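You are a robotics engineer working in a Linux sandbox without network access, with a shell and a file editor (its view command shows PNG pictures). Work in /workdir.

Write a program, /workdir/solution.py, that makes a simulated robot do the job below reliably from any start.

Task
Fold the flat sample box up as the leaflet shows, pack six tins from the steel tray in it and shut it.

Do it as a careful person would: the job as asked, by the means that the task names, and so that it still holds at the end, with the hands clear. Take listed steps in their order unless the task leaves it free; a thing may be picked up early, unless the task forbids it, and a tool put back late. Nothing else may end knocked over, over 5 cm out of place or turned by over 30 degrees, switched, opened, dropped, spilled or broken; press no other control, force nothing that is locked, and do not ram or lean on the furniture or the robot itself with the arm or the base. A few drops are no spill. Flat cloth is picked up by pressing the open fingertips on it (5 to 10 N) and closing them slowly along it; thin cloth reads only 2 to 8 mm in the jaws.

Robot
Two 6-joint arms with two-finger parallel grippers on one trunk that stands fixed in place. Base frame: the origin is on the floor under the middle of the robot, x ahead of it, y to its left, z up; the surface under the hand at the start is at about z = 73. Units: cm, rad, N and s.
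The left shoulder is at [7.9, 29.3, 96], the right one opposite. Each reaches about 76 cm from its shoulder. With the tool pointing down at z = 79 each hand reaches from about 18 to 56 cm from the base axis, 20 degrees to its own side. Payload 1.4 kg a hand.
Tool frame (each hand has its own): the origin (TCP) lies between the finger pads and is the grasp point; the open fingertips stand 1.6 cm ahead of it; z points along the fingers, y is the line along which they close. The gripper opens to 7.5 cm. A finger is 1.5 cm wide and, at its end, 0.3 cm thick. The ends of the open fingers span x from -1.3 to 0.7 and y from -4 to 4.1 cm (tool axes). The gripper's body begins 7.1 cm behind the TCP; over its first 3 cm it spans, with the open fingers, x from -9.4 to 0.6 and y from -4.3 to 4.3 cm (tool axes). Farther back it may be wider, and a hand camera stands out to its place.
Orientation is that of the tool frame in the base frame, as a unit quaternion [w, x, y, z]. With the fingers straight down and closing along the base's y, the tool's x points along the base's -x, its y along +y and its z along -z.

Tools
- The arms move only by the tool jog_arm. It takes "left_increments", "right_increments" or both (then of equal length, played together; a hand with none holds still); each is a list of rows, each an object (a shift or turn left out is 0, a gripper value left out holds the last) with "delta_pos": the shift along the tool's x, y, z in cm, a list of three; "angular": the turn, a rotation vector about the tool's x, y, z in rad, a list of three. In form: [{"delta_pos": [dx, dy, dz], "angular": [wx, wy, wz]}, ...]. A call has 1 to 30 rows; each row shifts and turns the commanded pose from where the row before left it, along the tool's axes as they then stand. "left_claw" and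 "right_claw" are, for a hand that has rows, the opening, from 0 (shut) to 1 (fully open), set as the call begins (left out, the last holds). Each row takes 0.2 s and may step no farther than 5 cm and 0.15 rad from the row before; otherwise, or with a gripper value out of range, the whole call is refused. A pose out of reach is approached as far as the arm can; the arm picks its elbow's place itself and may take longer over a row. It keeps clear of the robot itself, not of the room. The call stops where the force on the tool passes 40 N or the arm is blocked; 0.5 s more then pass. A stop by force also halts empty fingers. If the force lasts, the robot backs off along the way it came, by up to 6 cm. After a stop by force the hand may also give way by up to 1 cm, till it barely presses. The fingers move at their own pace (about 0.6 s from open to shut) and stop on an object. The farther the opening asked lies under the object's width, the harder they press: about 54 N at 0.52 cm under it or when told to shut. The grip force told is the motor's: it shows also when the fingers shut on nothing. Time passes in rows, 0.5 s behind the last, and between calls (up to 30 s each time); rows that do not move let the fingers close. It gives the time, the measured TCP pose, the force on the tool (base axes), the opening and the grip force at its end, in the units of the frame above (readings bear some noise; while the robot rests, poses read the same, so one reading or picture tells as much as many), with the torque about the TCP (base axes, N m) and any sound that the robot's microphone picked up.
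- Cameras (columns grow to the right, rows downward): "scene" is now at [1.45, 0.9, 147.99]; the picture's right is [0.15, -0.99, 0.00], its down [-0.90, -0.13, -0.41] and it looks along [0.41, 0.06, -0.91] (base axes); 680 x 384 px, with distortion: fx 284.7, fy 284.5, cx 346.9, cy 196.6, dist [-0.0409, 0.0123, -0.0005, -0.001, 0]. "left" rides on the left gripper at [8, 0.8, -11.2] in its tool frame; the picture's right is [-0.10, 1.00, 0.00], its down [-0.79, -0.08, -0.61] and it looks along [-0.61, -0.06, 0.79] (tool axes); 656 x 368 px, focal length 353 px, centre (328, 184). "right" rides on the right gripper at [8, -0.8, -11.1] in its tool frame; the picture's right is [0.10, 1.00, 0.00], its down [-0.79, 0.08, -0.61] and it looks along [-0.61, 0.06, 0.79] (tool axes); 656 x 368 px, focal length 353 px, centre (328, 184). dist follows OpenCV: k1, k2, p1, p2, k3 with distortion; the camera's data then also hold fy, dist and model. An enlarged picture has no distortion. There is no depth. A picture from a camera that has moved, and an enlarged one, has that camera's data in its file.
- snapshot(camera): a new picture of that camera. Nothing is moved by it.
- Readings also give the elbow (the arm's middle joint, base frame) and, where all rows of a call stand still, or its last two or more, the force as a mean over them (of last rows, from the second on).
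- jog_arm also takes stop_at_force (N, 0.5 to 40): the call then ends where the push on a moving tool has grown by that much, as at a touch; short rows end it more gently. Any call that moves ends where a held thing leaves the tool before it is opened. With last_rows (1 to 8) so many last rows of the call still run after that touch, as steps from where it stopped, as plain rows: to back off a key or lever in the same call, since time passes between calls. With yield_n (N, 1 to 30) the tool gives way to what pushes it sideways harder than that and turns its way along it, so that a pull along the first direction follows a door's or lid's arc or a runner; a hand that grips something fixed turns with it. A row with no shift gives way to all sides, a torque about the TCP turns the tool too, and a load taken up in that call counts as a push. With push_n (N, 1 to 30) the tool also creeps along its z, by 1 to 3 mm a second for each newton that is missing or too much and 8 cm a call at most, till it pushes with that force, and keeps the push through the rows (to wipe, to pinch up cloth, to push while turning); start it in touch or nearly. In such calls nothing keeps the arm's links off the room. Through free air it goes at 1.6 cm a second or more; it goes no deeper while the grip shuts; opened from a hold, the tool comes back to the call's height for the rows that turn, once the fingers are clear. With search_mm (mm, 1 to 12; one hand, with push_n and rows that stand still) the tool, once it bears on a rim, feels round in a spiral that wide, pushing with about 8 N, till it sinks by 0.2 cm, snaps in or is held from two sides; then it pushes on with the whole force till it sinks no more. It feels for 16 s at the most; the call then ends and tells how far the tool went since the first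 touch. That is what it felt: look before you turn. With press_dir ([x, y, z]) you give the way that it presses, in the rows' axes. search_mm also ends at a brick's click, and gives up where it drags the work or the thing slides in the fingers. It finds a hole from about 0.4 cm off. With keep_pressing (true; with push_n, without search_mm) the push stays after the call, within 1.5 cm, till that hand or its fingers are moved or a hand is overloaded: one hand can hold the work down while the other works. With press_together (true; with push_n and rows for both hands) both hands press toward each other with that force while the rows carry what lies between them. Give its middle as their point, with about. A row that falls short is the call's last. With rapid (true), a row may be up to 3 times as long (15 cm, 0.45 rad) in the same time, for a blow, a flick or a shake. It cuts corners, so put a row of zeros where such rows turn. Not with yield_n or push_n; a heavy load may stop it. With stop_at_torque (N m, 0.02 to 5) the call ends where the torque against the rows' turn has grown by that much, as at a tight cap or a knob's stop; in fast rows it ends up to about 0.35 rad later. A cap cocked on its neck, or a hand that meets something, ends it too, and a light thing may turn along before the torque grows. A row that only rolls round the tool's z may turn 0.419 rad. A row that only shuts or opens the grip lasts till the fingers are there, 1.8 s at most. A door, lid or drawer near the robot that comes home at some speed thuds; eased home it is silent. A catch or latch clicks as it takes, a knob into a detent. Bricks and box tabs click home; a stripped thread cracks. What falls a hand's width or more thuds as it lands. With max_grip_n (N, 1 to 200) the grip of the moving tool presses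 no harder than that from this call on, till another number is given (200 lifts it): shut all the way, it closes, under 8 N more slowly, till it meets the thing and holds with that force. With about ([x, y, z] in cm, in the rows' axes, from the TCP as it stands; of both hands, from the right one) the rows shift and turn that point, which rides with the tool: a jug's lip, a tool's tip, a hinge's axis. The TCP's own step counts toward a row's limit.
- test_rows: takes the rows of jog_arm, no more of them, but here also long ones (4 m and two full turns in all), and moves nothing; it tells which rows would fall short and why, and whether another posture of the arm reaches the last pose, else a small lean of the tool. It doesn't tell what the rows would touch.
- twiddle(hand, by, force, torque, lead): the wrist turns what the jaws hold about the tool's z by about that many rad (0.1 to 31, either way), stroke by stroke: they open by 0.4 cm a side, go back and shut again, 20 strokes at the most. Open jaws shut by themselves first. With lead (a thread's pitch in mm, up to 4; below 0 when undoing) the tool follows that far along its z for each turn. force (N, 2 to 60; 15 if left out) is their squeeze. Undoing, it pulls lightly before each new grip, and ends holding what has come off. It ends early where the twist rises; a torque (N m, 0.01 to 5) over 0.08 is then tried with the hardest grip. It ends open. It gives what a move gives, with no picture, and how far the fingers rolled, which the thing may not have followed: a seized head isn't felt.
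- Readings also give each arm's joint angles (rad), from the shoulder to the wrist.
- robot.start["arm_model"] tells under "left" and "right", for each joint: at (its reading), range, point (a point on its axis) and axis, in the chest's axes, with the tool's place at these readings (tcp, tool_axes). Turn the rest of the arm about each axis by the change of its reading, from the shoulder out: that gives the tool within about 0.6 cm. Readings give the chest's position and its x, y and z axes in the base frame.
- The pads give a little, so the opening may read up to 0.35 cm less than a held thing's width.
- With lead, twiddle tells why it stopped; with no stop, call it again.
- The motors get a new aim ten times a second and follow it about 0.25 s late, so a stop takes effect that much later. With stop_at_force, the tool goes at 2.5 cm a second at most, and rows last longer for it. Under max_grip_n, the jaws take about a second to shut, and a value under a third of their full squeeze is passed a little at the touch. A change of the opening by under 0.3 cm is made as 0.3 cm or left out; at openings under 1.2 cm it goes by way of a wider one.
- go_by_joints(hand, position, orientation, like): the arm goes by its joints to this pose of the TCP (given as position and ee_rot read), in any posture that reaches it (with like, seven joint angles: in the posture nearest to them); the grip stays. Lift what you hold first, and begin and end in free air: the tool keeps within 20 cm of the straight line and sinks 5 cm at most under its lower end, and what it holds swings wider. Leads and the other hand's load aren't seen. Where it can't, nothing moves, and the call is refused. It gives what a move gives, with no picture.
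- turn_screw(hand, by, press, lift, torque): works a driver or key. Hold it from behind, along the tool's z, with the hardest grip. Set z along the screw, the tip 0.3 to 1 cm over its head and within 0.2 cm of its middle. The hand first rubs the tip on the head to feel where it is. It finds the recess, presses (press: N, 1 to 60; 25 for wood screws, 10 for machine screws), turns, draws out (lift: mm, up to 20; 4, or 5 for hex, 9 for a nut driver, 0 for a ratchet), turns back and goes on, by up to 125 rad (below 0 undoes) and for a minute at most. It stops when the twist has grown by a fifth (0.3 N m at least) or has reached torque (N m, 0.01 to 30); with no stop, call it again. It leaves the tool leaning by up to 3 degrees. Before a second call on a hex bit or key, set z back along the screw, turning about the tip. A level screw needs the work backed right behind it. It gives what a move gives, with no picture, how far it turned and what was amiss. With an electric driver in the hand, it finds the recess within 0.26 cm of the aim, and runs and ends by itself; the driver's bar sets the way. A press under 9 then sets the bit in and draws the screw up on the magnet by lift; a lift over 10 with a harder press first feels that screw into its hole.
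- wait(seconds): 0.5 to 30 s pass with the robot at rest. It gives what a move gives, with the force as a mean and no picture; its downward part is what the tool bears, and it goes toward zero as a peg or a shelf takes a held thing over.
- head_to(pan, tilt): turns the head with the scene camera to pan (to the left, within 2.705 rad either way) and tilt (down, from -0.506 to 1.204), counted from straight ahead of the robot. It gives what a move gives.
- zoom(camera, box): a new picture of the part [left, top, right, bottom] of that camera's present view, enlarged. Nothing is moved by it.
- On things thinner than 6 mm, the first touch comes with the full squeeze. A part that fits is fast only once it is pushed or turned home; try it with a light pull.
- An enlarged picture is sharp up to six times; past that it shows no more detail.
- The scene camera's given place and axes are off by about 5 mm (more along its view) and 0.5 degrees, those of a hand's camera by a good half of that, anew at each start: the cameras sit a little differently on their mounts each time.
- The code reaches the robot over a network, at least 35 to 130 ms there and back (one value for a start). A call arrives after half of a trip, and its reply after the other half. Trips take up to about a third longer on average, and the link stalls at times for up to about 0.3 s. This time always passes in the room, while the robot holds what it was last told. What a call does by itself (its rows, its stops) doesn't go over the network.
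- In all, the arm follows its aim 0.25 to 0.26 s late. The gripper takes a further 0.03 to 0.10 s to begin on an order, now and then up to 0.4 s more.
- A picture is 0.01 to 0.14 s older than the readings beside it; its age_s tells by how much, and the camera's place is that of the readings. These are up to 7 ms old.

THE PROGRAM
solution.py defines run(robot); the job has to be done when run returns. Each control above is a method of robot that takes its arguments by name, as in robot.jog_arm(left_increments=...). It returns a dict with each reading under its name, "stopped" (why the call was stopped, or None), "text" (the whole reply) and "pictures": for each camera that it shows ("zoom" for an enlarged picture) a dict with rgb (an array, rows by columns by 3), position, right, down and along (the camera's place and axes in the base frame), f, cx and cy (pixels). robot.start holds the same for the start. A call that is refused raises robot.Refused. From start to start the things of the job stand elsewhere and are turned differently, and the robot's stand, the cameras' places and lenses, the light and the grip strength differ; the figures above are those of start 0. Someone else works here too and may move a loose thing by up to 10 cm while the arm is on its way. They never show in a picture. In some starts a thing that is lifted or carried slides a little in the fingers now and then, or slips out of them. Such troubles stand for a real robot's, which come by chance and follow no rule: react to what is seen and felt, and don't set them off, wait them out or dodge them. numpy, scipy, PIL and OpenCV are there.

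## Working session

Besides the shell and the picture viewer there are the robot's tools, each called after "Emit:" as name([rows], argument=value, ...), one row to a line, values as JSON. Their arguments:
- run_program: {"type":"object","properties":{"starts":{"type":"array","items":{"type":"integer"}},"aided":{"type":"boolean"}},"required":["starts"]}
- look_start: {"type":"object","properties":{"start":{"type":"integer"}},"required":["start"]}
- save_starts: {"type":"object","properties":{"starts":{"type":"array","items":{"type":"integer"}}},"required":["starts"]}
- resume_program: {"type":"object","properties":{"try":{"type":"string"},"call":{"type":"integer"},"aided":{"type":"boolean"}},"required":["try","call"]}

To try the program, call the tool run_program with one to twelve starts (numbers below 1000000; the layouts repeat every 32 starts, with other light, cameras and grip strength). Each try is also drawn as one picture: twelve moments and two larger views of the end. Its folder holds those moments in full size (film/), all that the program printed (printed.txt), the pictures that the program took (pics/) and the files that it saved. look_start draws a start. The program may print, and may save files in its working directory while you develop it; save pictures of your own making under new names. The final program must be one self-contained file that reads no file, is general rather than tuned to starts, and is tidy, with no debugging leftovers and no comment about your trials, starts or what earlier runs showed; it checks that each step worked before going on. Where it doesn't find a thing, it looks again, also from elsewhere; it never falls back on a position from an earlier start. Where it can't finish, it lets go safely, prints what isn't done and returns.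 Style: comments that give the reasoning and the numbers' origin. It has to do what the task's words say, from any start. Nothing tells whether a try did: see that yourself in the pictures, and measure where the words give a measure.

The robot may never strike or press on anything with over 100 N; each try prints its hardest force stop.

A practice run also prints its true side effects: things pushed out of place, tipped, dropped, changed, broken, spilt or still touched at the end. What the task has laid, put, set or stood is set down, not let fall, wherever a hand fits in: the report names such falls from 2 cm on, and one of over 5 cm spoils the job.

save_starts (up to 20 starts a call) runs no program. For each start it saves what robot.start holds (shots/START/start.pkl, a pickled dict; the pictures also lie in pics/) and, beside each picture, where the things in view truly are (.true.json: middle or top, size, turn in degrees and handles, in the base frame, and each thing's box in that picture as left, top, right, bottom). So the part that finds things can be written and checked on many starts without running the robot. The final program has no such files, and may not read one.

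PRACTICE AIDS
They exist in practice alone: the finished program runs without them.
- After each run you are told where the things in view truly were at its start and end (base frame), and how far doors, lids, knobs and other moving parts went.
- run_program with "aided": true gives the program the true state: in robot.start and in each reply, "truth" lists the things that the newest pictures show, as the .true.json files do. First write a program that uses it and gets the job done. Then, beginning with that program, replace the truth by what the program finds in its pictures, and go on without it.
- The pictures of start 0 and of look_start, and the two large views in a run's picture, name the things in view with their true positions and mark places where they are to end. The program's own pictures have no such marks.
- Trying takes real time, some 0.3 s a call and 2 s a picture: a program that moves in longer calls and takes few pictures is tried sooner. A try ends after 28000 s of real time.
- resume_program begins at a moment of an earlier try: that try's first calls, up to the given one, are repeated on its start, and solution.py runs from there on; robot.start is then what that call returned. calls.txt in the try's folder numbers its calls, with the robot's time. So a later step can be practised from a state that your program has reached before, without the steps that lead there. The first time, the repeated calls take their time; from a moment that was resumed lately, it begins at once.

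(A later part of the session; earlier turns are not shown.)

```bash
cd /workdir; ls; ls dev dev/src; wc -l dev/src/*; ls runs | tail -20
```

```text
dev
pics
runs
shots
solution.py
start0
dev:
an1.py
an2.py
an3.py
cyc.py
e1.py
e10.py
e11.py
e12.py
e13.py
e14.py
e15.py
e16.py
e17.py
e18.py
e19.py
e2.py
e20.py
e3.py
e4.py
e5.py
e6.py
e7.py
e8.py
e9.py
ed.py
edge.py
fake.py
fitc.py
fitk.py
g.sh
kin.py
l.sh
lab.py
lab2.py
lib0.py
lib1.py
load.py
map.py
mk.sh
mont.py
old_wings.txt
pinch.py
plan1.py
plan10.py
plan2.py
plan3.py
plan4.py
plan5.py
plan6.py
plan7.py
plan8.py
plan9.py
reach.py
rect.py
replay.py
res.py
resume.py
rp.py
selfc.py
selfc2.py
selfc3.py
src
src_bak_054
src_bak_pre_eyes
standing.pkl
stop.py
summ.py
t.py
tins.py
top.py
tops.py
why.py

dev/src:
a_geom.py
b_card.py
c_view.py
d_arm.py
e_world.py
e_yfind.py
e_zroom.py
f_rig.py
g_eyes.py
h_skills.py
i_tins.py
j_job.py
    62 dev/src/a_geom.py
   117 dev/src/b_card.py
   144 dev/src/c_view.py
   104 dev/src/d_arm.py
   225 dev/src/e_world.py
   116 dev/src/e_yfind.py
   171 dev/src/e_zroom.py
   227 dev/src/f_rig.py
   195 dev/src/g_eyes.py
   602 dev/src/h_skills.py
   166 dev/src/i_tins.py
   188 dev/src/j_job.py
  2317 total
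043_start10
044_start10
045_start10
046_start10
047_start10
048_start10
049_start10
050_start10
051_start10
052_start10
053_start10
054_start10
055_start12
056_start12
057_start11
057_start3
058_start11
058_start12
058_start3
058_start7
```

```bash
cd /workdir; cat dev/src/a_geom.py dev/src/b_card.py
```

```text
from contextlib import suppress
from copy import copy
from itertools import islice, permutations, product

import cv2
import numpy as np
from scipy.optimize import linear_sum_assignment
from scipy.spatial.distance import cdist
from scipy.spatial.transform import Rotation

X, Y, Z = np.eye(3)
rad, deg = np.radians, np.degrees


def unit(v):
    v = np.asarray(v, float)
    return v / np.linalg.norm(v, axis=-1, keepdims=True)


def rot(v):
    """Rotation matrix of a rotation vector."""
    angle = float(np.linalg.norm(v))
    if angle < 1e-12:
        return np.eye(3)
    x, y, z = np.asarray(v) / angle
    k = np.array([[0, -z, y], [z, 0, -x], [-y, x, 0]])
    return np.eye(3) + np.sin(angle) * k + (1 - np.cos(angle)) * k @ k


def rotvec(m):
    return Rotation.from_matrix(m).as_rotvec()


def frame(r=np.eye(3), p=(0, 0, 0)):
    t = np.eye(4)
    t[:3, :3], t[:3, 3] = r, p
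    return t


def inverse(t):
    return frame(t[:3, :3].T, -t[:3, :3].T @ t[:3, 3])


def yaw_of(t):
    return np.arctan2(t[1, 0], t[0, 0])


def apply(t, points):
    return np.asarray(points, float) @ t[:3, :3].T + t[:3, 3]


def turn_about(point, v):
    """The rigid motion that turns by the rotation vector v about a point."""
    r = rot(v)
    return frame(r, point - r @ point)


def axes(z, x_hint):
    """Tool axes with the fingers along z and x as near to x_hint as can be."""
    z = unit(z)
    x = unit(x_hint - z * (z @ np.asarray(x_hint, float)))
    return np.column_stack([x, np.cross(z, x), z])


# ---------------------------------------------------------------- the card
# Box frame: the origin is under the middle of the floor panel, v (its y) runs
# toward the front wall, u (its x) toward the "far" side, z up. The net was
# measured in rectified, enlarged pictures of the flat box (cm).
CARD = 0.3
SIDE_U, SIDE_TOP = 9.65, 14.62
EAR_V, WALL_V = 7.33, 7.66
RIM_V, INNER_V, INNER_END = 12.56, 13.24, 17.9
WING_U, FLAP_V, FLAP_END = 9.21, -26.9, -31.1
TIN_RADIUS, TIN_HEIGHT = 2.3, 2.2


class Slab:
    """A convex outline between two heights."""

    def __init__(self, outline, low, high):
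        self.outline, self.low, self.high = np.array(outline, float), low, high
        self.ends = np.roll(self.outline, -1, axis=0)
        along = unit(self.ends - self.outline)
        area = np.sum(self.outline[:, 0] * self.ends[:, 1] - self.outline[:, 1] * self.ends[:, 0])
        self.normals = np.sign(area) * np.column_stack([along[:, 1], -along[:, 0]])
        self.offsets = np.sum(self.outline * self.normals, 1)

    def outside(self, points):
        """How far points lie outside the outline."""
        return (points[..., :2] @ self.normals.T - self.offsets).max(-1)

    def distance(self, points):
        side, over = self.outside(points), np.maximum(self.low - points[..., 2], points[..., 2] - self.high)
        return np.where((side > 0) & (over > 0), np.hypot(side, over), np.maximum(side, over))


class Drum(Slab):
    """The body of a tin that stands upright."""

    def __init__(self, middle):
        self.middle, self.low, self.high = middle, middle[2] - TIN_HEIGHT / 2, middle[2] + TIN_HEIGHT / 2

    def outside(self, points):
        return np.linalg.norm(points[..., :2] - self.middle[:2], axis=-1) - TIN_RADIUS

    def corners(self):
        return np.array([self.middle + rot(Z * angle) @ [TIN_RADIUS + 0.2, 0, z * TIN_HEIGHT / 2]
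                         for angle in rad(np.arange(0, 360, 30)) for z in (1, -1)])


class Panel(Slab):
    """A rigid piece of the net, hinged to its parent along a crease."""

    def __init__(self, parent, pivot, outward, outline, creases):
        super().__init__(outline, 0, CARD)
        self.parent = parent
        self.pivot = np.array([*pivot, CARD / 2])
        self.outward = np.array([*outward, 0.0])
        self.axis = np.cross(self.outward, Z)  # a positive turn lifts the panel
        self.cuts = [cut for i, cut in enumerate(zip(self.outline, self.ends, self.normals)) if i not in creases]


def build_net():
    def band(w0, v0, w1, v1):
        return [(w0, v0), (w1, v1), (-w1, v1), (-w0, v0)]

    net = {"floor": Panel(None, (0, 0), (1, 0), band(SIDE_U, -WALL_V, SIDE_U, WALL_V), (0, 1, 2, 3))}
    net["front"] = Panel("floor", (0, WALL_V), (0, 1), band(9.87, WALL_V, 9.87, RIM_V), (1, 3))
    net["rim"] = Panel("front", (0, RIM_V), (0, 1), band(9.45, RIM_V, 9.4, INNER_V), (1, 3))
    net["inner"] = Panel("rim", (0, INNER_V), (0, 1), band(9.4, INNER_V, 9.08, INNER_END), (1, 3))
    net["back"] = Panel("floor", (0, -WALL_V), (0, -1), band(9.72, -WALL_V, 9.72, -RIM_V), (1, 3))
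    net["lid"] = Panel("back", (0, -RIM_V), (0, -1), band(9.3, -RIM_V, 9.3, FLAP_V), (0, 1, 2, 3))
    net["flap"] = Panel("lid", (0, FLAP_V), (0, -1), band(8.7, FLAP_V, 7.72, FLAP_END), (3,))
    wing = [(WING_U, -13.35), (10.1, -13.55), (10.7, -13.95), (11.8, -15.05), (12.6, -16.3),
            (13.35, -17.8), (13.35, -24.75), (WING_U, -26.45)]
    for name, s in (("far", 1), ("near", -1)):
        side = [(SIDE_U, -EAR_V), (SIDE_TOP, -EAR_V), (SIDE_TOP, EAR_V), (SIDE_U, EAR_V)]
        net[name] = Panel("floor", (s * SIDE_U, 0), (s, 0), np.multiply(side, (s, 1)), (0, 2, 3))
        ear = [(10.05, EAR_V), (14.43, EAR_V), (14.43, 11.15), (13.4, 13.15), (10.05, 13.15)]
        for end, e in (("front", 1), ("back", -1)):
            net[f"{name} {end} ear"] = Panel(name, (0, e * EAR_V), (0, e), np.multiply(ear, (s, e)), (0,))
        net[f"{name} wing"] = Panel("lid", (s * WING_U, 0), (s, 0), np.multiply(wing, (s, 1)), (7,))
    # The inner wall's free edge carries two tabs, and the floor two slots for them.
    for a, b, v in ((-9.08, -7.3, INNER_END), (-6.9, -3.8, 18.2), (-3.4, 3.4, INNER_END),
                    (3.8, 6.9, 18.2), (7.3, 9.08, INNER_END)):
        net["inner"].cuts.append((np.array([a, v]), np.array([b, v]), np.array([0.0, 1.0])))
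    for s in (1, -1):
        for v, n in ((6.7, 1.0), (7.2, -1.0)):
            net["floor"].cuts.append((np.array([s * 3.7, v]), np.array([s * 7.0, v]), np.array([0.0, n])))
    return net


NET = build_net()
CREASES = [name for name in NET if name != "floor"]


def panel_frames(angles, base=np.eye(4)):
    """For each panel, the motion that takes it from the flat net to its place."""
    frames = {"floor": base}
    for name in CREASES:
        panel = NET[name]
        frames[name] = frames[panel.parent] @ turn_about(panel.pivot, rad(angles.get(name, 0.0)) * panel.axis)
    return frames


def cut_samples(pitch=0.5):
    """Points on the cut edges, on both faces: panel, place, outward direction, face's normal."""
    rows = []
    for k, panel in enumerate(NET.values()):
        for a, b, n in panel.cuts:
            count = max(1, int(np.linalg.norm(b - a) / pitch))
            for t in (np.arange(count) + 0.5) / count:
                for z, face in ((CARD, 1), (0, -1)):
                    rows.append([k, *(a + t * (b - a)), z, *n, 0, 0, 0, face])
    rows = np.array(rows)
    return rows[:, 0].astype(int), rows[:, 1:4], rows[:, 4:7], rows[:, 7:10]


CUT_PANEL, CUT_POINT, CUT_OUT, CUT_FACE = cut_samples()
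```

```bash
cd /workdir; cat dev/src/h_skills.py
```

```text
# ---------------------------------------------------------------- ways of handling card
YIELD, SET = 15.0, 0.6  # a crease keeps this share of what it was bent beyond so many degrees
STANDING = 45  # a side at a greater angle can be taken by its faces
FLAT = 12  # a panel lifted by fewer degrees has its edge within a centimetre of the table
STEEP = 42  # from this angle on its edge slides up a pad that pushes it


def rest_after(angle):
    return SET * max(angle - YIELD, 0)


def points_on(*panels):
    """Places for a fingertip on flat panels, 1.5 cm or more from their edges."""
    grid = np.mgrid[-7.5:8:2.5, -29.8:18:2.5].reshape(2, -1).T
    points = np.vstack([grid[NET[name].outside(grid) < -1.5] for name in panels])
    return np.column_stack([points, np.full(len(points), CARD)])


SIDES = ("near", "far")
# The panels that are folded in the jaws: the length from crease to edge, the
# farthest that they are bent, and the places along the crease, the best first.
PINCHED = {"near": (4.97, 138, (0, 2.5, -2.5)), "far": (4.97, 138, (0, 2.5, -2.5)), "rim": (5.34, 98, (-2.7,)),
           "near wing": (4.14, 172, (-21.3, -19.5, -23)), "far wing": (4.14, 172, (-21.3, -19.5, -23)), "flap": (4.2, 93, (0, 3, -3))}
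DOUBLE_WALL = ("front", "rim", "inner", "near front ear", "far front ear")
WALL_HEIGHT = 5.3
WALL_TOP = np.array([[u, 7.3, WALL_HEIGHT] for u in (0, 3, -3, 6, -6)])  # places for a fingertip on it, once it is locked
# The back wall's and the lid's angles once the wings have entered; the wings' roots then hold the back wall against its ears.
SHUTTING = [(87, 65), (86, 70), (86, 75), (86, 80), (86, 84), (87, 93)]
TUCK_V = 6.2  # the inner wall's face is at 6.8


def front_shape(front, bend):
    """The creases' angles for a bend at the front wall's top: its first crease takes most of it, up to a right angle."""
    inner = max(min(0.35 * bend, 21), bend - 92)
    return {"front": front, "rim": bend - inner, "inner": inner}


def jaw_turn(out, lean, flip, skew):
    """Tool axes with the jaws closing across a crease; a positive lean points the fingers outward."""
    z = np.sin(rad(lean)) * out - np.cos(rad(lean)) * Z
    y = flip * (np.cos(rad(lean)) * out + np.sin(rad(lean)) * Z)
    return np.column_stack([np.cross(y, z), y, z]) @ rot(Y * rad(skew))


def pinch_states(rest, length, top):
    """One fold of a panel in the jaws: the anchor's distance from the crease, and two lists of (lean, opening, angle).

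    The inner fingertip is pressed on the parent panel, the outer pad takes the
    panel's edge. First the hand leans, which lifts a low edge as it sticks to the
    pad. Then shutting lays a steep panel against the pad, and from there the
    outer fingertip can roll it down toward the anchor.
    """
    reach, height = length * np.cos(rad(rest)), length * np.sin(rad(rest))
    back = min(OPEN - reach - (0.4 if rest < FLAT else 0.6), length + 0.9)
    first = -2.3 if rest < FLAT else 2.0  # a flat edge needs the outer tip down on the table
    leaning = [(first, back + reach, rest)]
    if rest < STEEP:
        for lean in np.linspace(first, 42 if FLAT <= rest < 28 else 30, 5)[1:]:
            slope = np.arcsin(min((height + 0.1 + back * np.sin(rad(lean))) / length, 0.9))
            leaning.append((lean, back * np.cos(rad(lean)) + length * np.cos(slope), lean + deg(slope)))
            if leaning[-1][2] > top:
                break
        if rest < 28 or top < lean + 90:
            return back, leaning, []
    else:
        # The jaws are quicker than the arm, so they never shut while the hand leans: that would ram the outer tip down.
        lean = np.clip(top - 90, first, 40 if back > 4.3 else 30)
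        leaning += [(first + share * (lean - first), back + 0.5, 86 + 0.6 * share * lean) for share in (0.4, 0.7, 1)]
    shutting = [(lean, back * np.cos(rad(lean)) + CARD / 2, lean + 90)]
    if back > 4.3 and top > lean + 94:
        top = min(top, deg(np.arccos(max((0.1 - back) / length, -1))))
        for angle in np.linspace(lean + 90, top, 2 + int((top - lean - 90) / 14))[1:]:
            across, up = rolled_tip(back, lean, angle)
            shutting.append((deg(np.arctan2(up, across)), np.hypot(up, across), angle))
    return back, leaning, shutting


def rolled_tip(back, lean, angle):
    """Where the outer fingertip is, seen from the anchor, when it has rolled the panel on from lying on the leaning pad."""
    lever = back * np.sin(rad(lean))
    return (back + lever * np.cos(rad(angle)) + CARD / 2 * np.sin(rad(angle)),
            lever * np.sin(rad(angle)) - CARD / 2 * (1 + np.cos(rad(angle))))


class Pinch:
    """The plan of one such fold."""

    def __init__(self, name, back, leaning, shutting, hand, along, flip, skew):
        self.name, self.back, self.leaning, self.shutting = name, back, leaning, shutting
        self.last_lean, _, self.top = (leaning + shutting)[-1]
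        self.hand, self.along, self.flip, self.skew = hand, along, flip, skew

    def anchor(self, box):
        panel = NET[self.name]
        return apply(box, panel.pivot + self.along * np.abs(panel.axis) - self.back * panel.outward + CARD / 2 * Z)

    def pose(self, box, lean, opening, lift=0.0):
        turn = jaw_turn(box[:3, :3] @ NET[self.name].outward, lean, self.flip, self.skew)
        corner = 0.05 - 0.65 * np.sign(self.skew)
        return frame(turn, self.anchor(box) + lift * Z - turn @ [corner, -self.flip * opening / 2, TIP])


class Push:
    """The plan of a push: the tool's poses and the push's directions in the box frame."""

    def __init__(self, merit, hand, poses, stages, normals):
        self.merit, self.hand, self.poses, self.stages, self.normals = merit, hand, poses, stages, normals


class Hands(Eyes):
    def choose(self, hand, poses, stages, cost, batch=250):
        """The best candidate by its cost and its room to spare: (merit, index), or None."""
        q, room = self.room.reach(hand, poses)
        cost = cost + 0.15 * np.abs(q[:, 0] - self.world.joints[hand]).max(1)
        order = [k for k in np.argsort(cost) if room[k].min() > 0.05]
        best = None
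        for first in range(0, len(order), batch):
            some = np.array(order[first:first + batch])
            if best and best[0] > 1 - cost[some[0]] - 0.3:
                break
            spare = self.room.spare(hand, poses[some], stages)
            merit = np.where(spare > 0, np.minimum(spare, 1) - cost[some], -np.inf)
            if np.isfinite(merit.max()):
                best = max(best or (-np.inf,), (merit.max(), some[merit.argmax()]))
        return best

    def angle(self, *names):
        return sum(self.world.angles()[name] for name in names)

    def folded(self, box, **changes):
        return panel_frames({**self.world.angles(), **changes}, box)

    def plan_pinch(self, box, name, rest):
        """The best way to fold a panel on from the angle at which it rests."""
        length, top, places = PINCHED[name]
        pair = ("rim", "inner") if name == "rim" else (name,)
        back, leaning, shutting = pinch_states(rest, length, top)
        touched = ("table", NET[name].parent, *(other for other in NET if CARRIED[name][list(NET).index(other)]))
        keys = [(leaning[0][0], OPEN, rest, lift) for lift in (length + 1.5, 0)] + [(*state, 0) for state in (leaning + shutting)[-3:]]
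        # Leaning back from the front wall's top, a finger only just fits between the front ears, and may brush them.
        stages = [Stage(opening, self.folded(box, **{part: angle / len(pair) for part in pair}),
                        touched + (DOUBLE_WALL if name == "rim" and lean > 5 else ())) for lean, opening, angle, _ in keys]
        best = None
        for hand in HANDS:
            plans = [Pinch(name, back, leaning, shutting, hand, along * flip if name == "rim" else along, flip, skew)
                     for along in places for flip in (1, -1) for skew in (0, 12, -12, 25, -25)]
            plans = [plan for plan in plans if plan.anchor(box)[0] > self.room.edge + 1.5]
            if plans:
                poses = np.array([[plan.pose(box, lean, opening, lift) for lean, opening, _, lift in keys] for plan in plans])
                cost = np.array([abs(plan.skew) / (12 if rest < FLAT else 30) + 0.03 * abs(plan.along - places[0]) for plan in plans])
                found = self.choose(hand, poses, stages, cost)
                if found and (best is None or found[0] > best[0]):
                    best = found[0], plans[found[1]]

    def pinch(self, plan):
        hand, (first, width, rest), length = plan.hand, plan.leaning[0], PINCHED[plan.name][0]
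        claw, press = hand + "_claw", plan.name in SIDES and plan.top > 130
        hover = length * np.sin(rad(rest)) + 1.5
        self.unhold(OTHER[hand])
        self.approach(hand, plan.pose(np.eye(4), first, OPEN, hover), OPEN)
        box = self.world.box()
        anchor, start = plan.anchor(box), plan.pose(box, first, OPEN)
        # The anchor holds by friction, about half of its load; a flat edge needs the most squeeze.
        force, squeeze = (26 if plan.name == "flap" else 22, 16) if rest < FLAT else (26, 9) if rest < STEEP else (22, 12)
        self.move(hand, [shifted(start, hover * Z), shifted(start, 0.6 * Z)], speed=7)
        inward = -box[:3, :3] @ NET[plan.name].outward
        found = self.bear_down(hand, start, anchor, force, (inward, 2.0) if rest < FLAT else None) @ inverse(start)

        def pressing(lean, opening, load, beside=0.0):
            return self.command(hand, found @ plan.pose(box, lean, opening), -load * Z, anchor - beside * inward)

        # The first touch passes the limit of force for a moment, so the opening is limited too, or the anchor would slide.
        narrowest = max(plan.back + 0.5, plan.leaning[-1][1] - 2.5)
        if rest < STEEP:
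            self.set_jaws(hand, width - (1.2 if rest < FLAT else 0.45), squeeze if rest < FLAT else 5)
        else:
            self.play({hand: [pressing(first, narrowest, force)] * 2}, 7, **{claw: narrowest / OPEN}, max_grip_n=squeeze)
        self.play({hand: [pressing(lean, opening, force) for lean, opening, _ in plan.leaning[1:]]}, 7.5,
                  **{claw: narrowest / OPEN}, max_grip_n=squeeze)
        for lean, opening, angle in plan.shutting:
            self.play({hand: [pressing(lean, opening, 24 if angle < 135 else 28, 0.5)] * 2}, 6,
                      **{claw: (opening - 0.12) / OPEN}, max_grip_n=20)
        # From 138 degrees a side's ears wedge on the card; the outer tip alone presses it on to about 150.
        for angle, tilt, load in ((150, 20, 20), (158, 12, 25), (166, 4, 28)) if press else ():
            across, up = rolled_tip(plan.back, 40, angle)
            pose, goal = found @ plan.pose(box, tilt, opening), apply(found, anchor - across * inward + up * Z)
            pose = shifted(pose, goal - apply(pose, [0, plan.flip * opening / 2, TIP]))
            self.play({hand: [self.command(hand, pose, load * (0.15 * inward - Z), goal)] * 2}, 5)
        # The jaws ease off before the anchor lets go, or the springing panel would drag the card along.
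        # They are quicker than the arm, so opening all the way at once would ram the lower tip down.
        lean, eased = 30 if press else plan.last_lean, min(self.world.opening[hand] + 1.2, OPEN)
        self.play({hand: [pressing(lean - 4, eased, 8)]}, 25, **{claw: eased / OPEN})
        self.play({hand: [pressing(min(lean, 20), OPEN, 5), pressing(4, OPEN, 4), pressing(4, OPEN, 0),
                          self.command(hand, plan.pose(box, 4, OPEN, length + 1.5))]}, 14, **{claw: 1.0})

    def plan_hold(self, box, hand, points, stages, touched=(), moves=()):
        """At which of these points (box frame) this hand can press, near the floor's middle and clear of the other hand's work."""
        away = np.linalg.norm(points[:, :2] * [2, 1], axis=1)
        points = apply(box, points)
        points, away = (a[points[:, 0] > self.room.edge + 2.5] for a in (points, away))
        turns = leanings((0, 15, 30, 42), 12, 8)
        tips = finger_edges(0)
        heights = turns[:, 2] @ tips.T
        bearing = heights < heights.min(1, keepdims=True) + 0.02
        lowest = bearing @ tips / bearing.sum(1, keepdims=True)
        turns, lowest = turns[lowest[:, 2] > 1.5], lowest[lowest[:, 2] > 1.5]
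        down = frames_of(turns, points[:, None] - np.einsum("cij,cj->ci", turns, lowest)).reshape(-1, 4, 4)
        cost = np.arccos(-down[:, 2, 2].clip(-1, 1)) + 0.04 * np.repeat(away, len(turns))
        poses = np.repeat(down[:, None], len(stages) + 1, 1)
        poses[:, 0, 2, 3] += 3
        poses[:, len(stages) + 1 - len(moves):, :3, 3] += np.reshape(moves, (-1, 3)) @ box[:3, :3].T
        lying = [name for name in NET if all(stage.frames[name][2, 2] > 0.999 for stage in stages)]
        found = self.choose(hand, poses, [Stage(0, stage.frames, ("table", "tin", *lying, *touched), stage.other) for stage in stages[:1] + stages], cost)
        return found and (found[0], inverse(box) @ down[found[1]])

    def hold(self, hand, place, force):
        """Press the card on the table with shut fingers, at a pose given in the box frame, unless they do so already."""
        if hand in self.held and np.less(gap_between(self.held[hand], self.world.box() @ place), (1.2, 0.1)).all():
            return
        self.unhold(OTHER[hand])
        self.approach(hand, shifted(place, 3 * Z), 0)
        pose = self.world.box() @ place
        self.move(hand, shifted(pose, 0.5 * Z), speed=7)
        self.held[hand] = self.bear_down(hand, pose, apply(pose, TIP * Z), force)

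    def following(self, box, name, point, shapes, turns, openings, sides=(1, -1), touched=(), care=0.03):
        """Fingertips come down beside a panel and follow its outer face through some shapes.

        Turns holds, for each candidate, the tool's orientation in each shape. Gives
        the candidates' poses, the stages, the pushes' directions, and a cost for
        meeting the panel with the finger's side rather than its tip.
        """
        frames = [self.folded(box, **shape) for shape in shapes]
        turns = np.broadcast_to(turns, (len(turns), len(shapes), 3, 3))
        poses, up = (np.stack(column, 1) for column in
                        zip(*(touching(turns[:, k], at[name], name, point, -1, openings[k], sides) for k, at in enumerate(frames))))
        normals = [at[name][:3, 2] for at in frames]
        poses = np.concatenate([poses[:, :1], poses], 1)
        poses[:, :2, :3, 3] -= 1.2 * unit(normals[0] * [1, 1, 0])
        lowest = (poses[:, 1, 2, :3] @ finger_edges(openings[0]).T).min(1) + poses[:, 1, 2, 3] - TABLE_Z
        poses[:, :2, 2, 3] += np.maximum(0.35 - lowest, 0)[:, None] + [2, 0]
        poses[:, 0, :3, 3] -= 3.5 * poses[:, 0, :3, 2]
        cost = (care * up).sum(1) + np.maximum(0.35 - lowest, 0)
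        stages = [Stage(opening, at, (name, *touched)) for opening, at in zip(openings, frames)]
        stages[0].touched += ("table",)
< truncated lines 249-365 >
...110, 0.65, 3.7), (88, 130, 0.3, 3.2), (90, 150, 0, 2.4)]
        rest = self.angle("rim", "inner")
        shapes = [{}] + [front_shape(front, max(bend, rest + 12)) for front, bend, _, _ in course]
        square = dict.fromkeys(("near", "far", "near front ear", "far front ear"), 90)
        for shape in shapes[-4:]:  # by then the wall's top has pressed the ears down
            shape.update(square)
        options = [(first, last, skew) for first in (-42, -32) for last in (0, -7) for skew in (0, 12, -12, 22, -22)]
        cost = np.array([abs(first + 42) / 40 + abs(last) / 15 + abs(skew) / 70 for first, last, skew in options])
        done = self.folded(box, **front_shape(90, 180), **square)
        pushes = []
        for flip in (1, -1):
            turns = np.array([[jaw_turn(box[:3, 1], last + step[2] * (first - last), flip, skew) for step in course[:1] + course]
                              for first, last, skew in options])
            poses, stages, normals, _ = self.following(box, "inner", (0, 15.9), shapes, turns, [step[3] for step in course[:1] + course], (-flip,), DOUBLE_WALL)
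            shut = frames_of(turns[:, -1], apply(box, [0, 7.3, 1.4]) - TIP * turns[:, -1, :, 2])
            drawn = frames_of(turns[:, -1], shut[:, :3, 3] - 6 * turns[:, -1, :, 2])
            poses = np.concatenate([poses, shut[:, None], drawn[:, None]], 1)
            pushes += [self.best_push(box, hand, poses, stages + [Stage(1, done, DOUBLE_WALL), Stage(3, done, DOUBLE_WALL)], normals, cost) for hand in HANDS]
        return self.with_holder(box, pushes, points_on("floor"))

    def tin_tops(self):
        """Places to hold the packed box while its back rises: a hand on the front wall would let it tip."""
        return np.array(self.room.packed) + TIN_HEIGHT / 2 * Z

    def plan_lift(self, box):
        """One hand takes the lid by its flap and raises the back wall by it.

        The flap is sprung to stay about upright, since the arm can't follow it as it leans.
        """
        course = [(0, 0, 77), (10, 9, 58), (25, 11, 48), (45, 11, 42), (65, 11, 33), (80, 11, 27), (91, 11, 22), (66, 5, 36), (40, -1, 48)]
        shapes = [{}] + [dict(zip(("back", "lid", "flap"), step)) for step in course]
        plans = self.gripping(box, "flap", -Y, dict.fromkeys((1, -1), (0, -30.3)), shapes, 3.4)
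        return self.with_holder(box, plans, self.tin_tops())

    def lid_pushes(self, box, place, course):
        """Shut fingers push the lid, at a place along and from its crease, through a course of the back wall's and the lid's angles."""
        shapes = [{}] + [{"back": back, "lid": lid} for back, lid in course]
        shares = np.interp([0] + [back + lid for back, lid in course], (100, 170), (0, 1))
        options = [(first, flip, skew) for first in (45, 52, 37) for flip in (1, -1) for skew in (0, 15, -15, 30, -30)]
        turns = np.array([[jaw_turn(box[:3, 1], first + share * (30 - first), flip, skew) for share in shares] for first, flip, skew in options])
        poses, stages, normals, cost = self.following(box, "lid", (place[0], -RIM_V - place[1]), shapes, turns, [0] * len(shapes), touched=("flap",), care=0.01)
        cost += np.array([abs(skew) / 70 + abs(45 - first) / 30 for first, _, skew in options])
        return [self.best_push(box, hand, poses, stages, normals, cost) for hand in HANDS]

    def plan_close(self, box):
        """One hand pushes the lid shut; the other holds the front wall till the wings have entered, and then tucks the flap in."""
        angles = self.world.angles()
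        course = [(angles["back"] + share * (89 - angles["back"]), max(lid, angles["lid"])) for share, lid in ((0.33, 5), (0.66, 11), (1, 17), (1, 35), (1, 50))]
        best = None
        for along in (-2.5, 0):
            for push in filter(None, self.lid_pushes(box, (along, 8.5), course + SHUTTING)):
                first = Push(push.merit, push.hand, push.poses[:-len(SHUTTING)], push.stages[:-len(SHUTTING)], None)
                held, tuck = self.with_holder(box, [first], WALL_TOP, DOUBLE_WALL), self.plan_tuck(box, push, along)
                if held and tuck and (best is None or push.merit + tuck.merit > best[0]):
                    best = push.merit + tuck.merit, (push, held[1], tuck)

    def plan_tuck(self, box, push, middle):
        """The flat of an upright finger bends the flap in by its edge, and guides it down behind the front wall.

        Only the flap's spring and its rubbing on that wall keep the lid shut, so it is bent no farther than it must be.
        """
        def edge(back, lid, flap):
            return apply(self.folded(np.eye(4), back=back, lid=lid, flap=flap)["flap"], [0, FLAP_END, 0])

        flaps = np.arange(self.world.angles()["flap"], 120)
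        tucked = [flaps[np.argmax([edge(*step, flap)[1] < TUCK_V for flap in flaps])] for step in SHUTTING]
        steps = [(0, flaps[0])] * 2 + [(0, flaps[0] + share * (tucked[0] - flaps[0])) for share in (0.3, 0.6, 0.8, 1)] + list(enumerate(tucked))[1:]
        points = np.array([edge(*SHUTTING[k], flap) for k, flap in steps])
        points[:2] = points[2] * [1, 0, 1] + np.outer(points[0, 1] + np.array([3.5, 1.0]), Y)
        points[:, 2] = np.maximum(points[:, 2], WALL_HEIGHT + 2.1)
        points[-2:] += [[0, 2.5, 0.5], [0, 4, 3]]
        options = [(along, lean, flip, skew) for along in (0, 2.5, -2.5, 5, -5) for lean in (-10, -17) for flip in (1, -1) for skew in (0, 15, -15, 30, -30)]
        poses = []
        for along, lean, flip, skew in options:
            turn = jaw_turn(Y, lean, flip, skew)
            poses.append(box @ frames_of(turn, points + along * X - turn @ [0, -0.5 * flip, TIP - 1.5]))
        sweep = self.sweep(box, push)[-len(SHUTTING):]
        stages = [Stage(0, self.folded(box, back=SHUTTING[k][0], lid=SHUTTING[k][1], flap=flap), ("flap", "lid"), sweep[k]) for k, flap in steps]
        cost = np.array([abs(along - middle) / 10 + abs(lean + 10) / 25 + abs(skew) / 60 for along, lean, _, skew in options])
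        return self.best_push(box, OTHER[push.hand], np.array(poses), stages, [-box[:3, 1]] * len(stages), cost)

    def lead(self, push, steps):
        """Take a push through some of its steps."""
        hand, box = push.hand, self.world.box()
        for k in steps:
            pose, normal = box @ push.poses[k], box[:3, :3] @ push.normals[k]
            for _ in range(2):
                self.steer({hand: pose}, **{hand + "_claw": push.stages[k].opening / OPEN}, max_grip_n=30)
                lag = (apply(pose, TIP * Z) - apply(self.world.tool(hand), TIP * Z)) @ normal
                if lag < (0.35 if k == steps[-1] else 0.8):
                    break

    def push(self, push, last=None):
        """Run a push up to its last pose under load, or up to the one before last."""
        hand = push.hand
        self.approach(hand, push.poses[0], push.stages[0].opening)
        poses = self.world.box() @ push.poses
        self.move(hand, poses[:2], speed=7)
        self.lead(push, range(len(push.normals))[2:last])
        return poses

    def roll(self, push):
        """Roll the inner wall down, then shut the jaws on the double wall so that its tabs reach their slots."""
        hand = push.hand
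        shut, drawn = self.push(push)[-2:]
        self.unhold(OTHER[hand])
        self.move(hand, [shut] * 6, speed=5, opening=0, grip=50)
        self.set_jaws(hand, 3)
        self.move(hand, drawn, speed=8)

    def plan_press(self, box, points, touched):
        """A hand and its pose to press on one of these points (box frame)."""
        found = {hand: self.plan_hold(box, hand, points, [Stage(0, self.folded(box))], touched) for hand in HANDS}
        return max(((plan[0], hand, plan[1]) for hand, plan in found.items() if plan), key=lambda plan: plan[0], default=(0,))[1:]

    def press(self, hand, place, forces):
        self.hold(hand, place, forces[0])
        for force in forces[1:]:
            self.move(hand, [self.held[hand]] * 2, speed=4, push=-force * Z)
        self.unhold(hand)

    def close(self, push, tuck):
        """With the front wall held, push the lid over. The holder then lets go, and tucks the flap in as the lid comes down."""
        hand, other, first = push.hand, tuck.hand, len(push.poses) - len(SHUTTING)
        self.push(push, first)
        held, box = self.held.pop(other), self.world.box()
        self.move(other, [shifted(held, box[:3, :3] @ way) for way in ([0, 0, 0], [0, 1, 1.2], [0, 6, 2])], speed=8)
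        self.lead(push, [first])
        self.world = self.world.supposing(dict(zip(("back", "lid"), SHUTTING[0])))
        self.travel(other, box @ tuck.poses[0])
        self.check(other)
        box = self.world.box()
        self.move(other, box @ tuck.poses[1], speed=6)
        self.lead(tuck, range(2, 6))
        for k in (1, 2, 3):
            self.steer({hand: box @ push.poses[first + k], other: box @ tuck.poses[5 + k]}, speed=5)
        self.steer({hand: box @ push.poses[first + 3]}, speed=5)
        self.move(other, box @ tuck.poses[-2:], speed=7)
        self.lead(push, [first + 4, first + 5])
        down = box @ push.poses[-1]
        self.move(hand, [down, shifted(down, 3 * Z)], speed=4)
        self.move(hand, shifted(down, 12 * Z - 5 * box[:3, 1]), speed=8)

    def plan_drag(self, box, goal):
        """Shut fingers press on the floor panel and draw the flat box along: it slides more easily on the table than under them."""
        way, shares = (goal[:3, 3] - box[:3, 3]) @ box[:3, :3], (0.33, 0.66, 1)
        stages = [Stage(0, self.folded(between(box, goal, share))) for share in (0, *shares)]
        points = points_on("floor")
        points = points[np.minimum(apply(box, points), apply(goal, points))[:, 0] > self.room.edge + 3]
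        found = {hand: self.plan_hold(box, hand, points, stages, moves=np.outer(shares, way)) for hand in HANDS if len(points)}
        return max(((plan[0], hand, plan[1]) for hand, plan in found.items() if plan), key=lambda plan: plan[0], default=(0,))[1:]

    def drag(self, hand, place, goal):
        self.hold(hand, place, 12)
        way = goal[:3, 3] - self.world.box()[:3, 3]
        steps = 1 + int(np.linalg.norm(way) / 4)
        for _ in range(steps):  # the push is kept by feel; the arm gives about a centimetre to 12 N
            self.held[hand] = shifted(self.held[hand], way / steps + np.clip((self.force(hand)[2] - 13) / 12, -0.3, 0.3) * Z)
            self.move(hand, self.held[hand], speed=6, push=4 * unit(way) - 12 * Z)

    def plan_slide(self, box, goal):
        """A hand takes a standing side by its faces and slides the box to the goal."""
        angles, frames, best = self.world.angles(), self.folded(np.eye(4)), None
        course = [between(box, goal, share) for share in np.linspace(0, 1, 7)]
        for name in [name for name in SIDES if angles[name] > STANDING]:
            out = frames[name][:3, :3] @ NET[name].outward
            options = [(along, flip, skew) for along in (0, 3, -3) for flip in (1, -1) for skew in (0, 20, -20, 35, -35)]
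            grips = np.array([frame(axes(-out, flip * Y) @ rot(Y * rad(skew)),
                                    apply(frames[name], NET[name].pivot + 3.6 * NET[name].outward + along * Y))
                              for along, flip, skew in options])
            drawn = frame(p=4.5 * out) @ grips
            poses = np.stack([box @ drawn, *(at @ grips for at in course), goal @ drawn], 1)
            stages = [Stage(3.5, self.folded(at), (name,)) for at in (box, *course, goal)]
            for hand in HANDS:
                found = self.choose(hand, poses, stages, np.array([abs(skew) / 50 + abs(along) / 20 for along, _, skew in options]))
                if found and (best is None or found[0] > best[0]):
                    best = found[0], (hand, (grips[found[1]], drawn[found[1]]))

    def slide(self, hand, places, goal):
        grip, drawn = places
        self.unhold(OTHER[hand])
        self.approach(hand, drawn, 3.5)
        box = self.world.box()
        self.move(hand, [box @ drawn, box @ grip], speed=7)
        self.set_jaws(hand, 0, 25, rows=5)
        self.move(hand, [between(box, goal, share) @ grip for share in np.linspace(0, 1, 7)[1:]], speed=7)
        self.set_jaws(hand, 3.5)
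        self.move(hand, goal @ drawn, speed=8)

    def shift_box(self, suits, count=150, settle=False):
        """Take the box to the first of so many places that suits. With settle it is left alone if it lies about as well already."""
        box, upright = self.world.box(), max(self.world.angles()[name] for name in SIDES) > STANDING
        plan, move = (self.plan_slide, self.slide) if upright else (self.plan_drag, self.drag)
        yaws = [deg(yaw_of(box)), *(np.arange(-15, 37, 7) if upright else ())]  # a drag can't turn it
        goals = (goal for goal in self.room.places(yaws) if self.room.margin(self.folded(goal)) > 1.2)
        least = min(self.room.margin(self.folded(box)), 0) - 0.3
        for goal in islice(goals, count):
            if np.less(gap_between(box, goal), (2.5, rad(7)) if settle else (1, rad(2))).all():
                if settle and suits(box):
                    break
            elif all(self.room.margin(self.folded(between(box, goal, share))) > least for share in (0.2, 0.4, 0.6, 0.8)):
                way = suits(goal) and plan(box, goal)
                if way:
                    move(*way, goal)
                    self.world.put_box(goal, 1.5)
                    self.survey()
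                    return True
        return False

    def let_go(self):
        """After a mishap: ease off, open the jaws a little and draw back along the fingers."""
        for hand in sorted(set(HANDS) - set(self.carrying), key=lambda hand: hand in self.held):
            tool, opening = self.world.tool(hand), self.world.opening[hand]
            self.held.pop(hand, None)
            if gap_between(tool, PARKED[hand])[0] > 5:
                with suppress(Trouble):
                    self.move(hand, [tool] * 3, opening=opening + 1.6 if opening > 0.1 else 0)
                with suppress(Trouble):
                    self.draw_back(hand, tool)

    def arrange(self, planner):
        """A plan for a step. Where the box lies badly for it, it is first moved to a better place.

        Failing that, the hands may pass closer to the card, which gives way if they brush it.
        """
        if self.room.margin(self.world.frames()) < -1:  # the work has drawn it too near the table's edge
            self.shift_box(planner, 40)
        try:
            for self.room.leniency, count in ((0, 40), (0, 40), (0.4, 40), (0.8, 150), (0.8, 0)):
                plan = planner(self.world.box())
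                if plan:
                    return plan
                self.shift_box(planner, count)
        finally:
            self.room.leniency = 0
        raise Trouble("the hands can't reach the box for this")
```

```bash
cd /workdir; sed -n 245,370p dev/src/h_skills.py
```

```text
        poses[:, 0, :3, 3] -= 3.5 * poses[:, 0, :3, 2]
        cost = (care * up).sum(1) + np.maximum(0.35 - lowest, 0)
        stages = [Stage(opening, at, (name, *touched)) for opening, at in zip(openings, frames)]
        stages[0].touched += ("table",)
        return poses, [Stage(openings[0], frames[0]), *stages], [normals[0], *normals], cost

    def best_push(self, box, hand, poses, stages, normals, cost):
        found = self.choose(hand, poses, stages, cost)
        return found and Push(found[0], hand, inverse(box) @ poses[found[1]], stages, np.array(normals) @ box[:3, :3])

    def sweep(self, box, push):
        return np.array([arm_balls(push.hand, pose, arm_angles(push.hand, pose)[0], stage.opening)
                         for pose, stage in zip(box @ push.poses, push.stages)])

    def with_holder(self, box, pushes, points, touched=(), moves=()):
        """The best of these pushes for which the other hand can hold the card: (push, the holder's pose)."""
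        best = None
        for push in sorted(filter(None, pushes), key=lambda push: -push.merit)[:3]:
            sweep = self.sweep(box, push)
            still = len(sweep) - len(moves)
            stages = [Stage(0, push.stages[0].frames, other=sweep[:still]), *push.stages[still - 1:0:-2]]
            stages += [Stage(0, push.stages[k].frames, other=sweep[k - 1:k + 1]) for k in range(still, len(sweep))]
            found = self.plan_hold(box, OTHER[push.hand], points, stages, touched, moves)
            if found and (best is None or found[0] + push.merit > best[0]):
                best = found[0] + push.merit, (push, found[1])

    def gripping(self, box, name, way, points, shapes, opening, touched=()):
        """A hand comes from a direction (of the flat net), takes a panel by its faces and leads it through shapes.

        Points gives the grip's place for each of the hand's two ways round. The
        first shape is the present one, the last but one is passed on the way
        back, and in the last the jaws let go. Gives the best plan for each hand.
        """
        options = [(flip, skew) for flip in (1, -1) for skew in (0, 12, -12, 24, -24)]
        grips = np.array([frame(axes(-way, flip * np.cross(Z, way)) @ rot(Y * rad(skew)), [*points[flip], CARD / 2])
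                          for flip, skew in options])
        frames = [self.folded(box, **shape) for shape in shapes[:1] + shapes + shapes[-1:]]
        poses = np.stack([at[name] @ grips for at in frames], 1)
        poses[:, :2, :3, :3] = poses[:, 2:3, :3, :3]
        for k in (0, -1):
            poses[:, k, :3, 3] += 4.2 * frames[k][name][:3, :3] @ way
        stages = [Stage(width, at, (name, NET[name].parent, *touched))
                  for width, at in zip([opening] * 2 + [CARD] * (len(shapes) - 2) + [2.0] * 2, frames)]
        cost = np.array([abs(skew) / 30 + opening / 7 for _, skew in options])
        return [self.best_push(box, hand, poses, stages, [Z] * len(stages), cost) for hand in HANDS]

    def turn(self, plan):
        hand = plan.hand
        self.approach(hand, plan.poses[0], plan.stages[0].opening)
        poses = self.world.box() @ plan.poses
        self.move(hand, poses[:2], speed=7)
        self.move(hand, [between(poses[1], poses[2], share) for share in (0.25, 0.5, 0.75, 1, 1)], opening=0, grip=30)
        self.move(hand, poses[3:-3], speed=8)
        self.move(hand, poses[-3:-1], speed=10)
        self.set_jaws(hand, plan.stages[-1].opening, rows=2)
        self.move(hand, poses[-1], speed=10)

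    def plan_ear(self, box, name, top):
        """One hand takes an ear from above and turns it about its crease, while the other holds the card.

        A folded side is soft: a mere push on an ear leans it in by 14 degrees, and the
        ear's corner then jams on the card below. The grip keeps the side as it stands.
        To spare the wrist's roll, the open jaws may come down turned ahead of the ear.
        """
        angles, side = self.world.angles(), NET[name].parent
        signs, after = np.sign(NET[name].outline[0]), rest_after(top) - 8
        # With the fingers' slanted edges toward the crease, the grip lies farther out on the ear.
        points = {flip: signs * (13.5, EAR_V + 3.6 + 0.9 * flip * signs.prod()) for flip in (1, -1)}
        plans = []
        for lead in (0, 18, 36):
            shapes = [{}] + [{side: min(angles[side], 84), name: angle} for angle in np.linspace(angles[name] + lead, top, 7)]
            shapes += [{side: 86, name: (top + after) / 2}, {side: 86, name: after}]
            plans += self.gripping(box, name, signs[0] * X, points, shapes, 2.6 + lead / 18)
        return self.with_holder(box, plans, points_on("inner", "front", "lid", "back", "floor"))

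    def plan_flatten(self, box, name):
        """Shut fingers push a back ear round till it lies on its side, which the locked front wall now holds.

        The rising back wall meets an ear's lower edge, and below 85 degrees it
        does so within the friction's cone. No grip turns an ear far enough for that.
        """
        signs, rest = np.sign(NET[name].outline[0]), self.world.angles()[name]
        shapes = [{}] + [{name: angle} for angle in (*np.linspace(rest + 15, 176, 5), 135, 95, 75)]
        shares = np.interp([rest] + [shape[name] for shape in shapes[1:]], (rest, 176), (0, 1))
        options = [(first, last, lean, flip, skew) for first, last in ((90, 180), (105, 165), (120, 150), (90, 135), (135, 180))
                   for lean in (20, 8) for flip in (1, -1) for skew in (0, 15, -15, 30, -30)]
        turns = np.array([[jaw_turn(box[:3, :3] @ rot(Z * rad(first + share * (last - first)) * signs.prod()) @ (-signs[0] * X), lean, flip, skew)
                           for share in shares] for first, last, lean, flip, skew in options])
        poses, stages, normals, cost = self.following(box, name, signs * (13, 10.9), shapes, turns, [0] * len(shapes), touched=(NET[name].parent,))
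        cost += np.array([abs(skew) / 70 + (90 - last + first) / 150 for first, last, _, _, skew in options])
        pushes = [self.best_push(box, hand, poses, stages, normals[:-3], cost) for hand in HANDS]
        return self.with_holder(box, pushes, WALL_TOP, DOUBLE_WALL)

    def plan_bend(self, box, top):
        """One hand takes the inner wall and bends it over, while the table bears the foot of the leaning front wall."""
        front, rest = self.angle("front"), self.angle("rim", "inner")
        low, after = min(front, 32), rest_after(top - YIELD)
        course = list(zip(np.linspace(front, low, 6), np.linspace(rest, top, 6))) + [(low + 4, (top + after) / 2), (front - 4, after)]
        plans = self.gripping(box, "inner", Y, dict.fromkeys((1, -1), (0, 16.8)), [{}] + [front_shape(*step) for step in course], 3.0)
        return max(filter(None, plans), key=lambda plan: plan.merit, default=None)

    def plan_scoop(self, box):
        """Shut fingers go under the inner wall's lifted edge and push the front wall upright by it.

        The front crease has the longest lever, so it yields while the others only spring by 30 degrees.
        """
        front, rest = self.angle("front"), self.angle("rim", "inner")
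        rising = [(angle, rest + 27) for angle in np.linspace(front + 8, 88, 5)]
        shapes = [{}] + [front_shape(*step) for step in rising + [(66, rest + 12), (40, rest - 4)]]
        options = [(first, last, flip, skew) for first in (-35, -45) for last in (-25, -35, -45) for flip in (1, -1) for skew in (0, 12, -12, 22, -22)]
        turns = np.array([[jaw_turn(box[:3, 1], first + share * (last - first), flip, skew) for share in (0, 0, 0.25, 0.5, 0.75, 1, 1, 1)]
                          for first, last, flip, skew in options])
        poses, stages, normals, cost = self.following(box, "inner", (0, 16.7), shapes, turns, [0] * len(shapes), touched=("rim", "front"))
        cost += np.array([abs(skew) / 70 for *_, skew in options])
        return self.with_holder(box, [self.best_push(box, hand, poses, stages, normals[:-2], cost) for hand in HANDS], points_on("floor"))

    def plan_roll(self, box):
        """Open jaws go astride the front wall: one finger takes the inner wall over the ears and down, the other backs the wall."""
        # The front wall's angle, the bend at its top, the share left of the first lean, and the opening.
        course = [(64, 66, 1, 4.4), (75, 78, 1, 4.4), (80, 92, 0.9, 4.2), (85, 110, 0.65, 3.7), (88, 130, 0.3, 3.2), (90, 150, 0, 2.4)]
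        rest = self.angle("rim", "inner")
        shapes = [{}] + [front_shape(front, max(bend, rest + 12)) for front, bend, _, _ in course]
        square = dict.fromkeys(("near", "far", "near front ear", "far front ear"), 90)
        for shape in shapes[-4:]:  # by then the wall's top has pressed the ears down
            shape.update(square)
```

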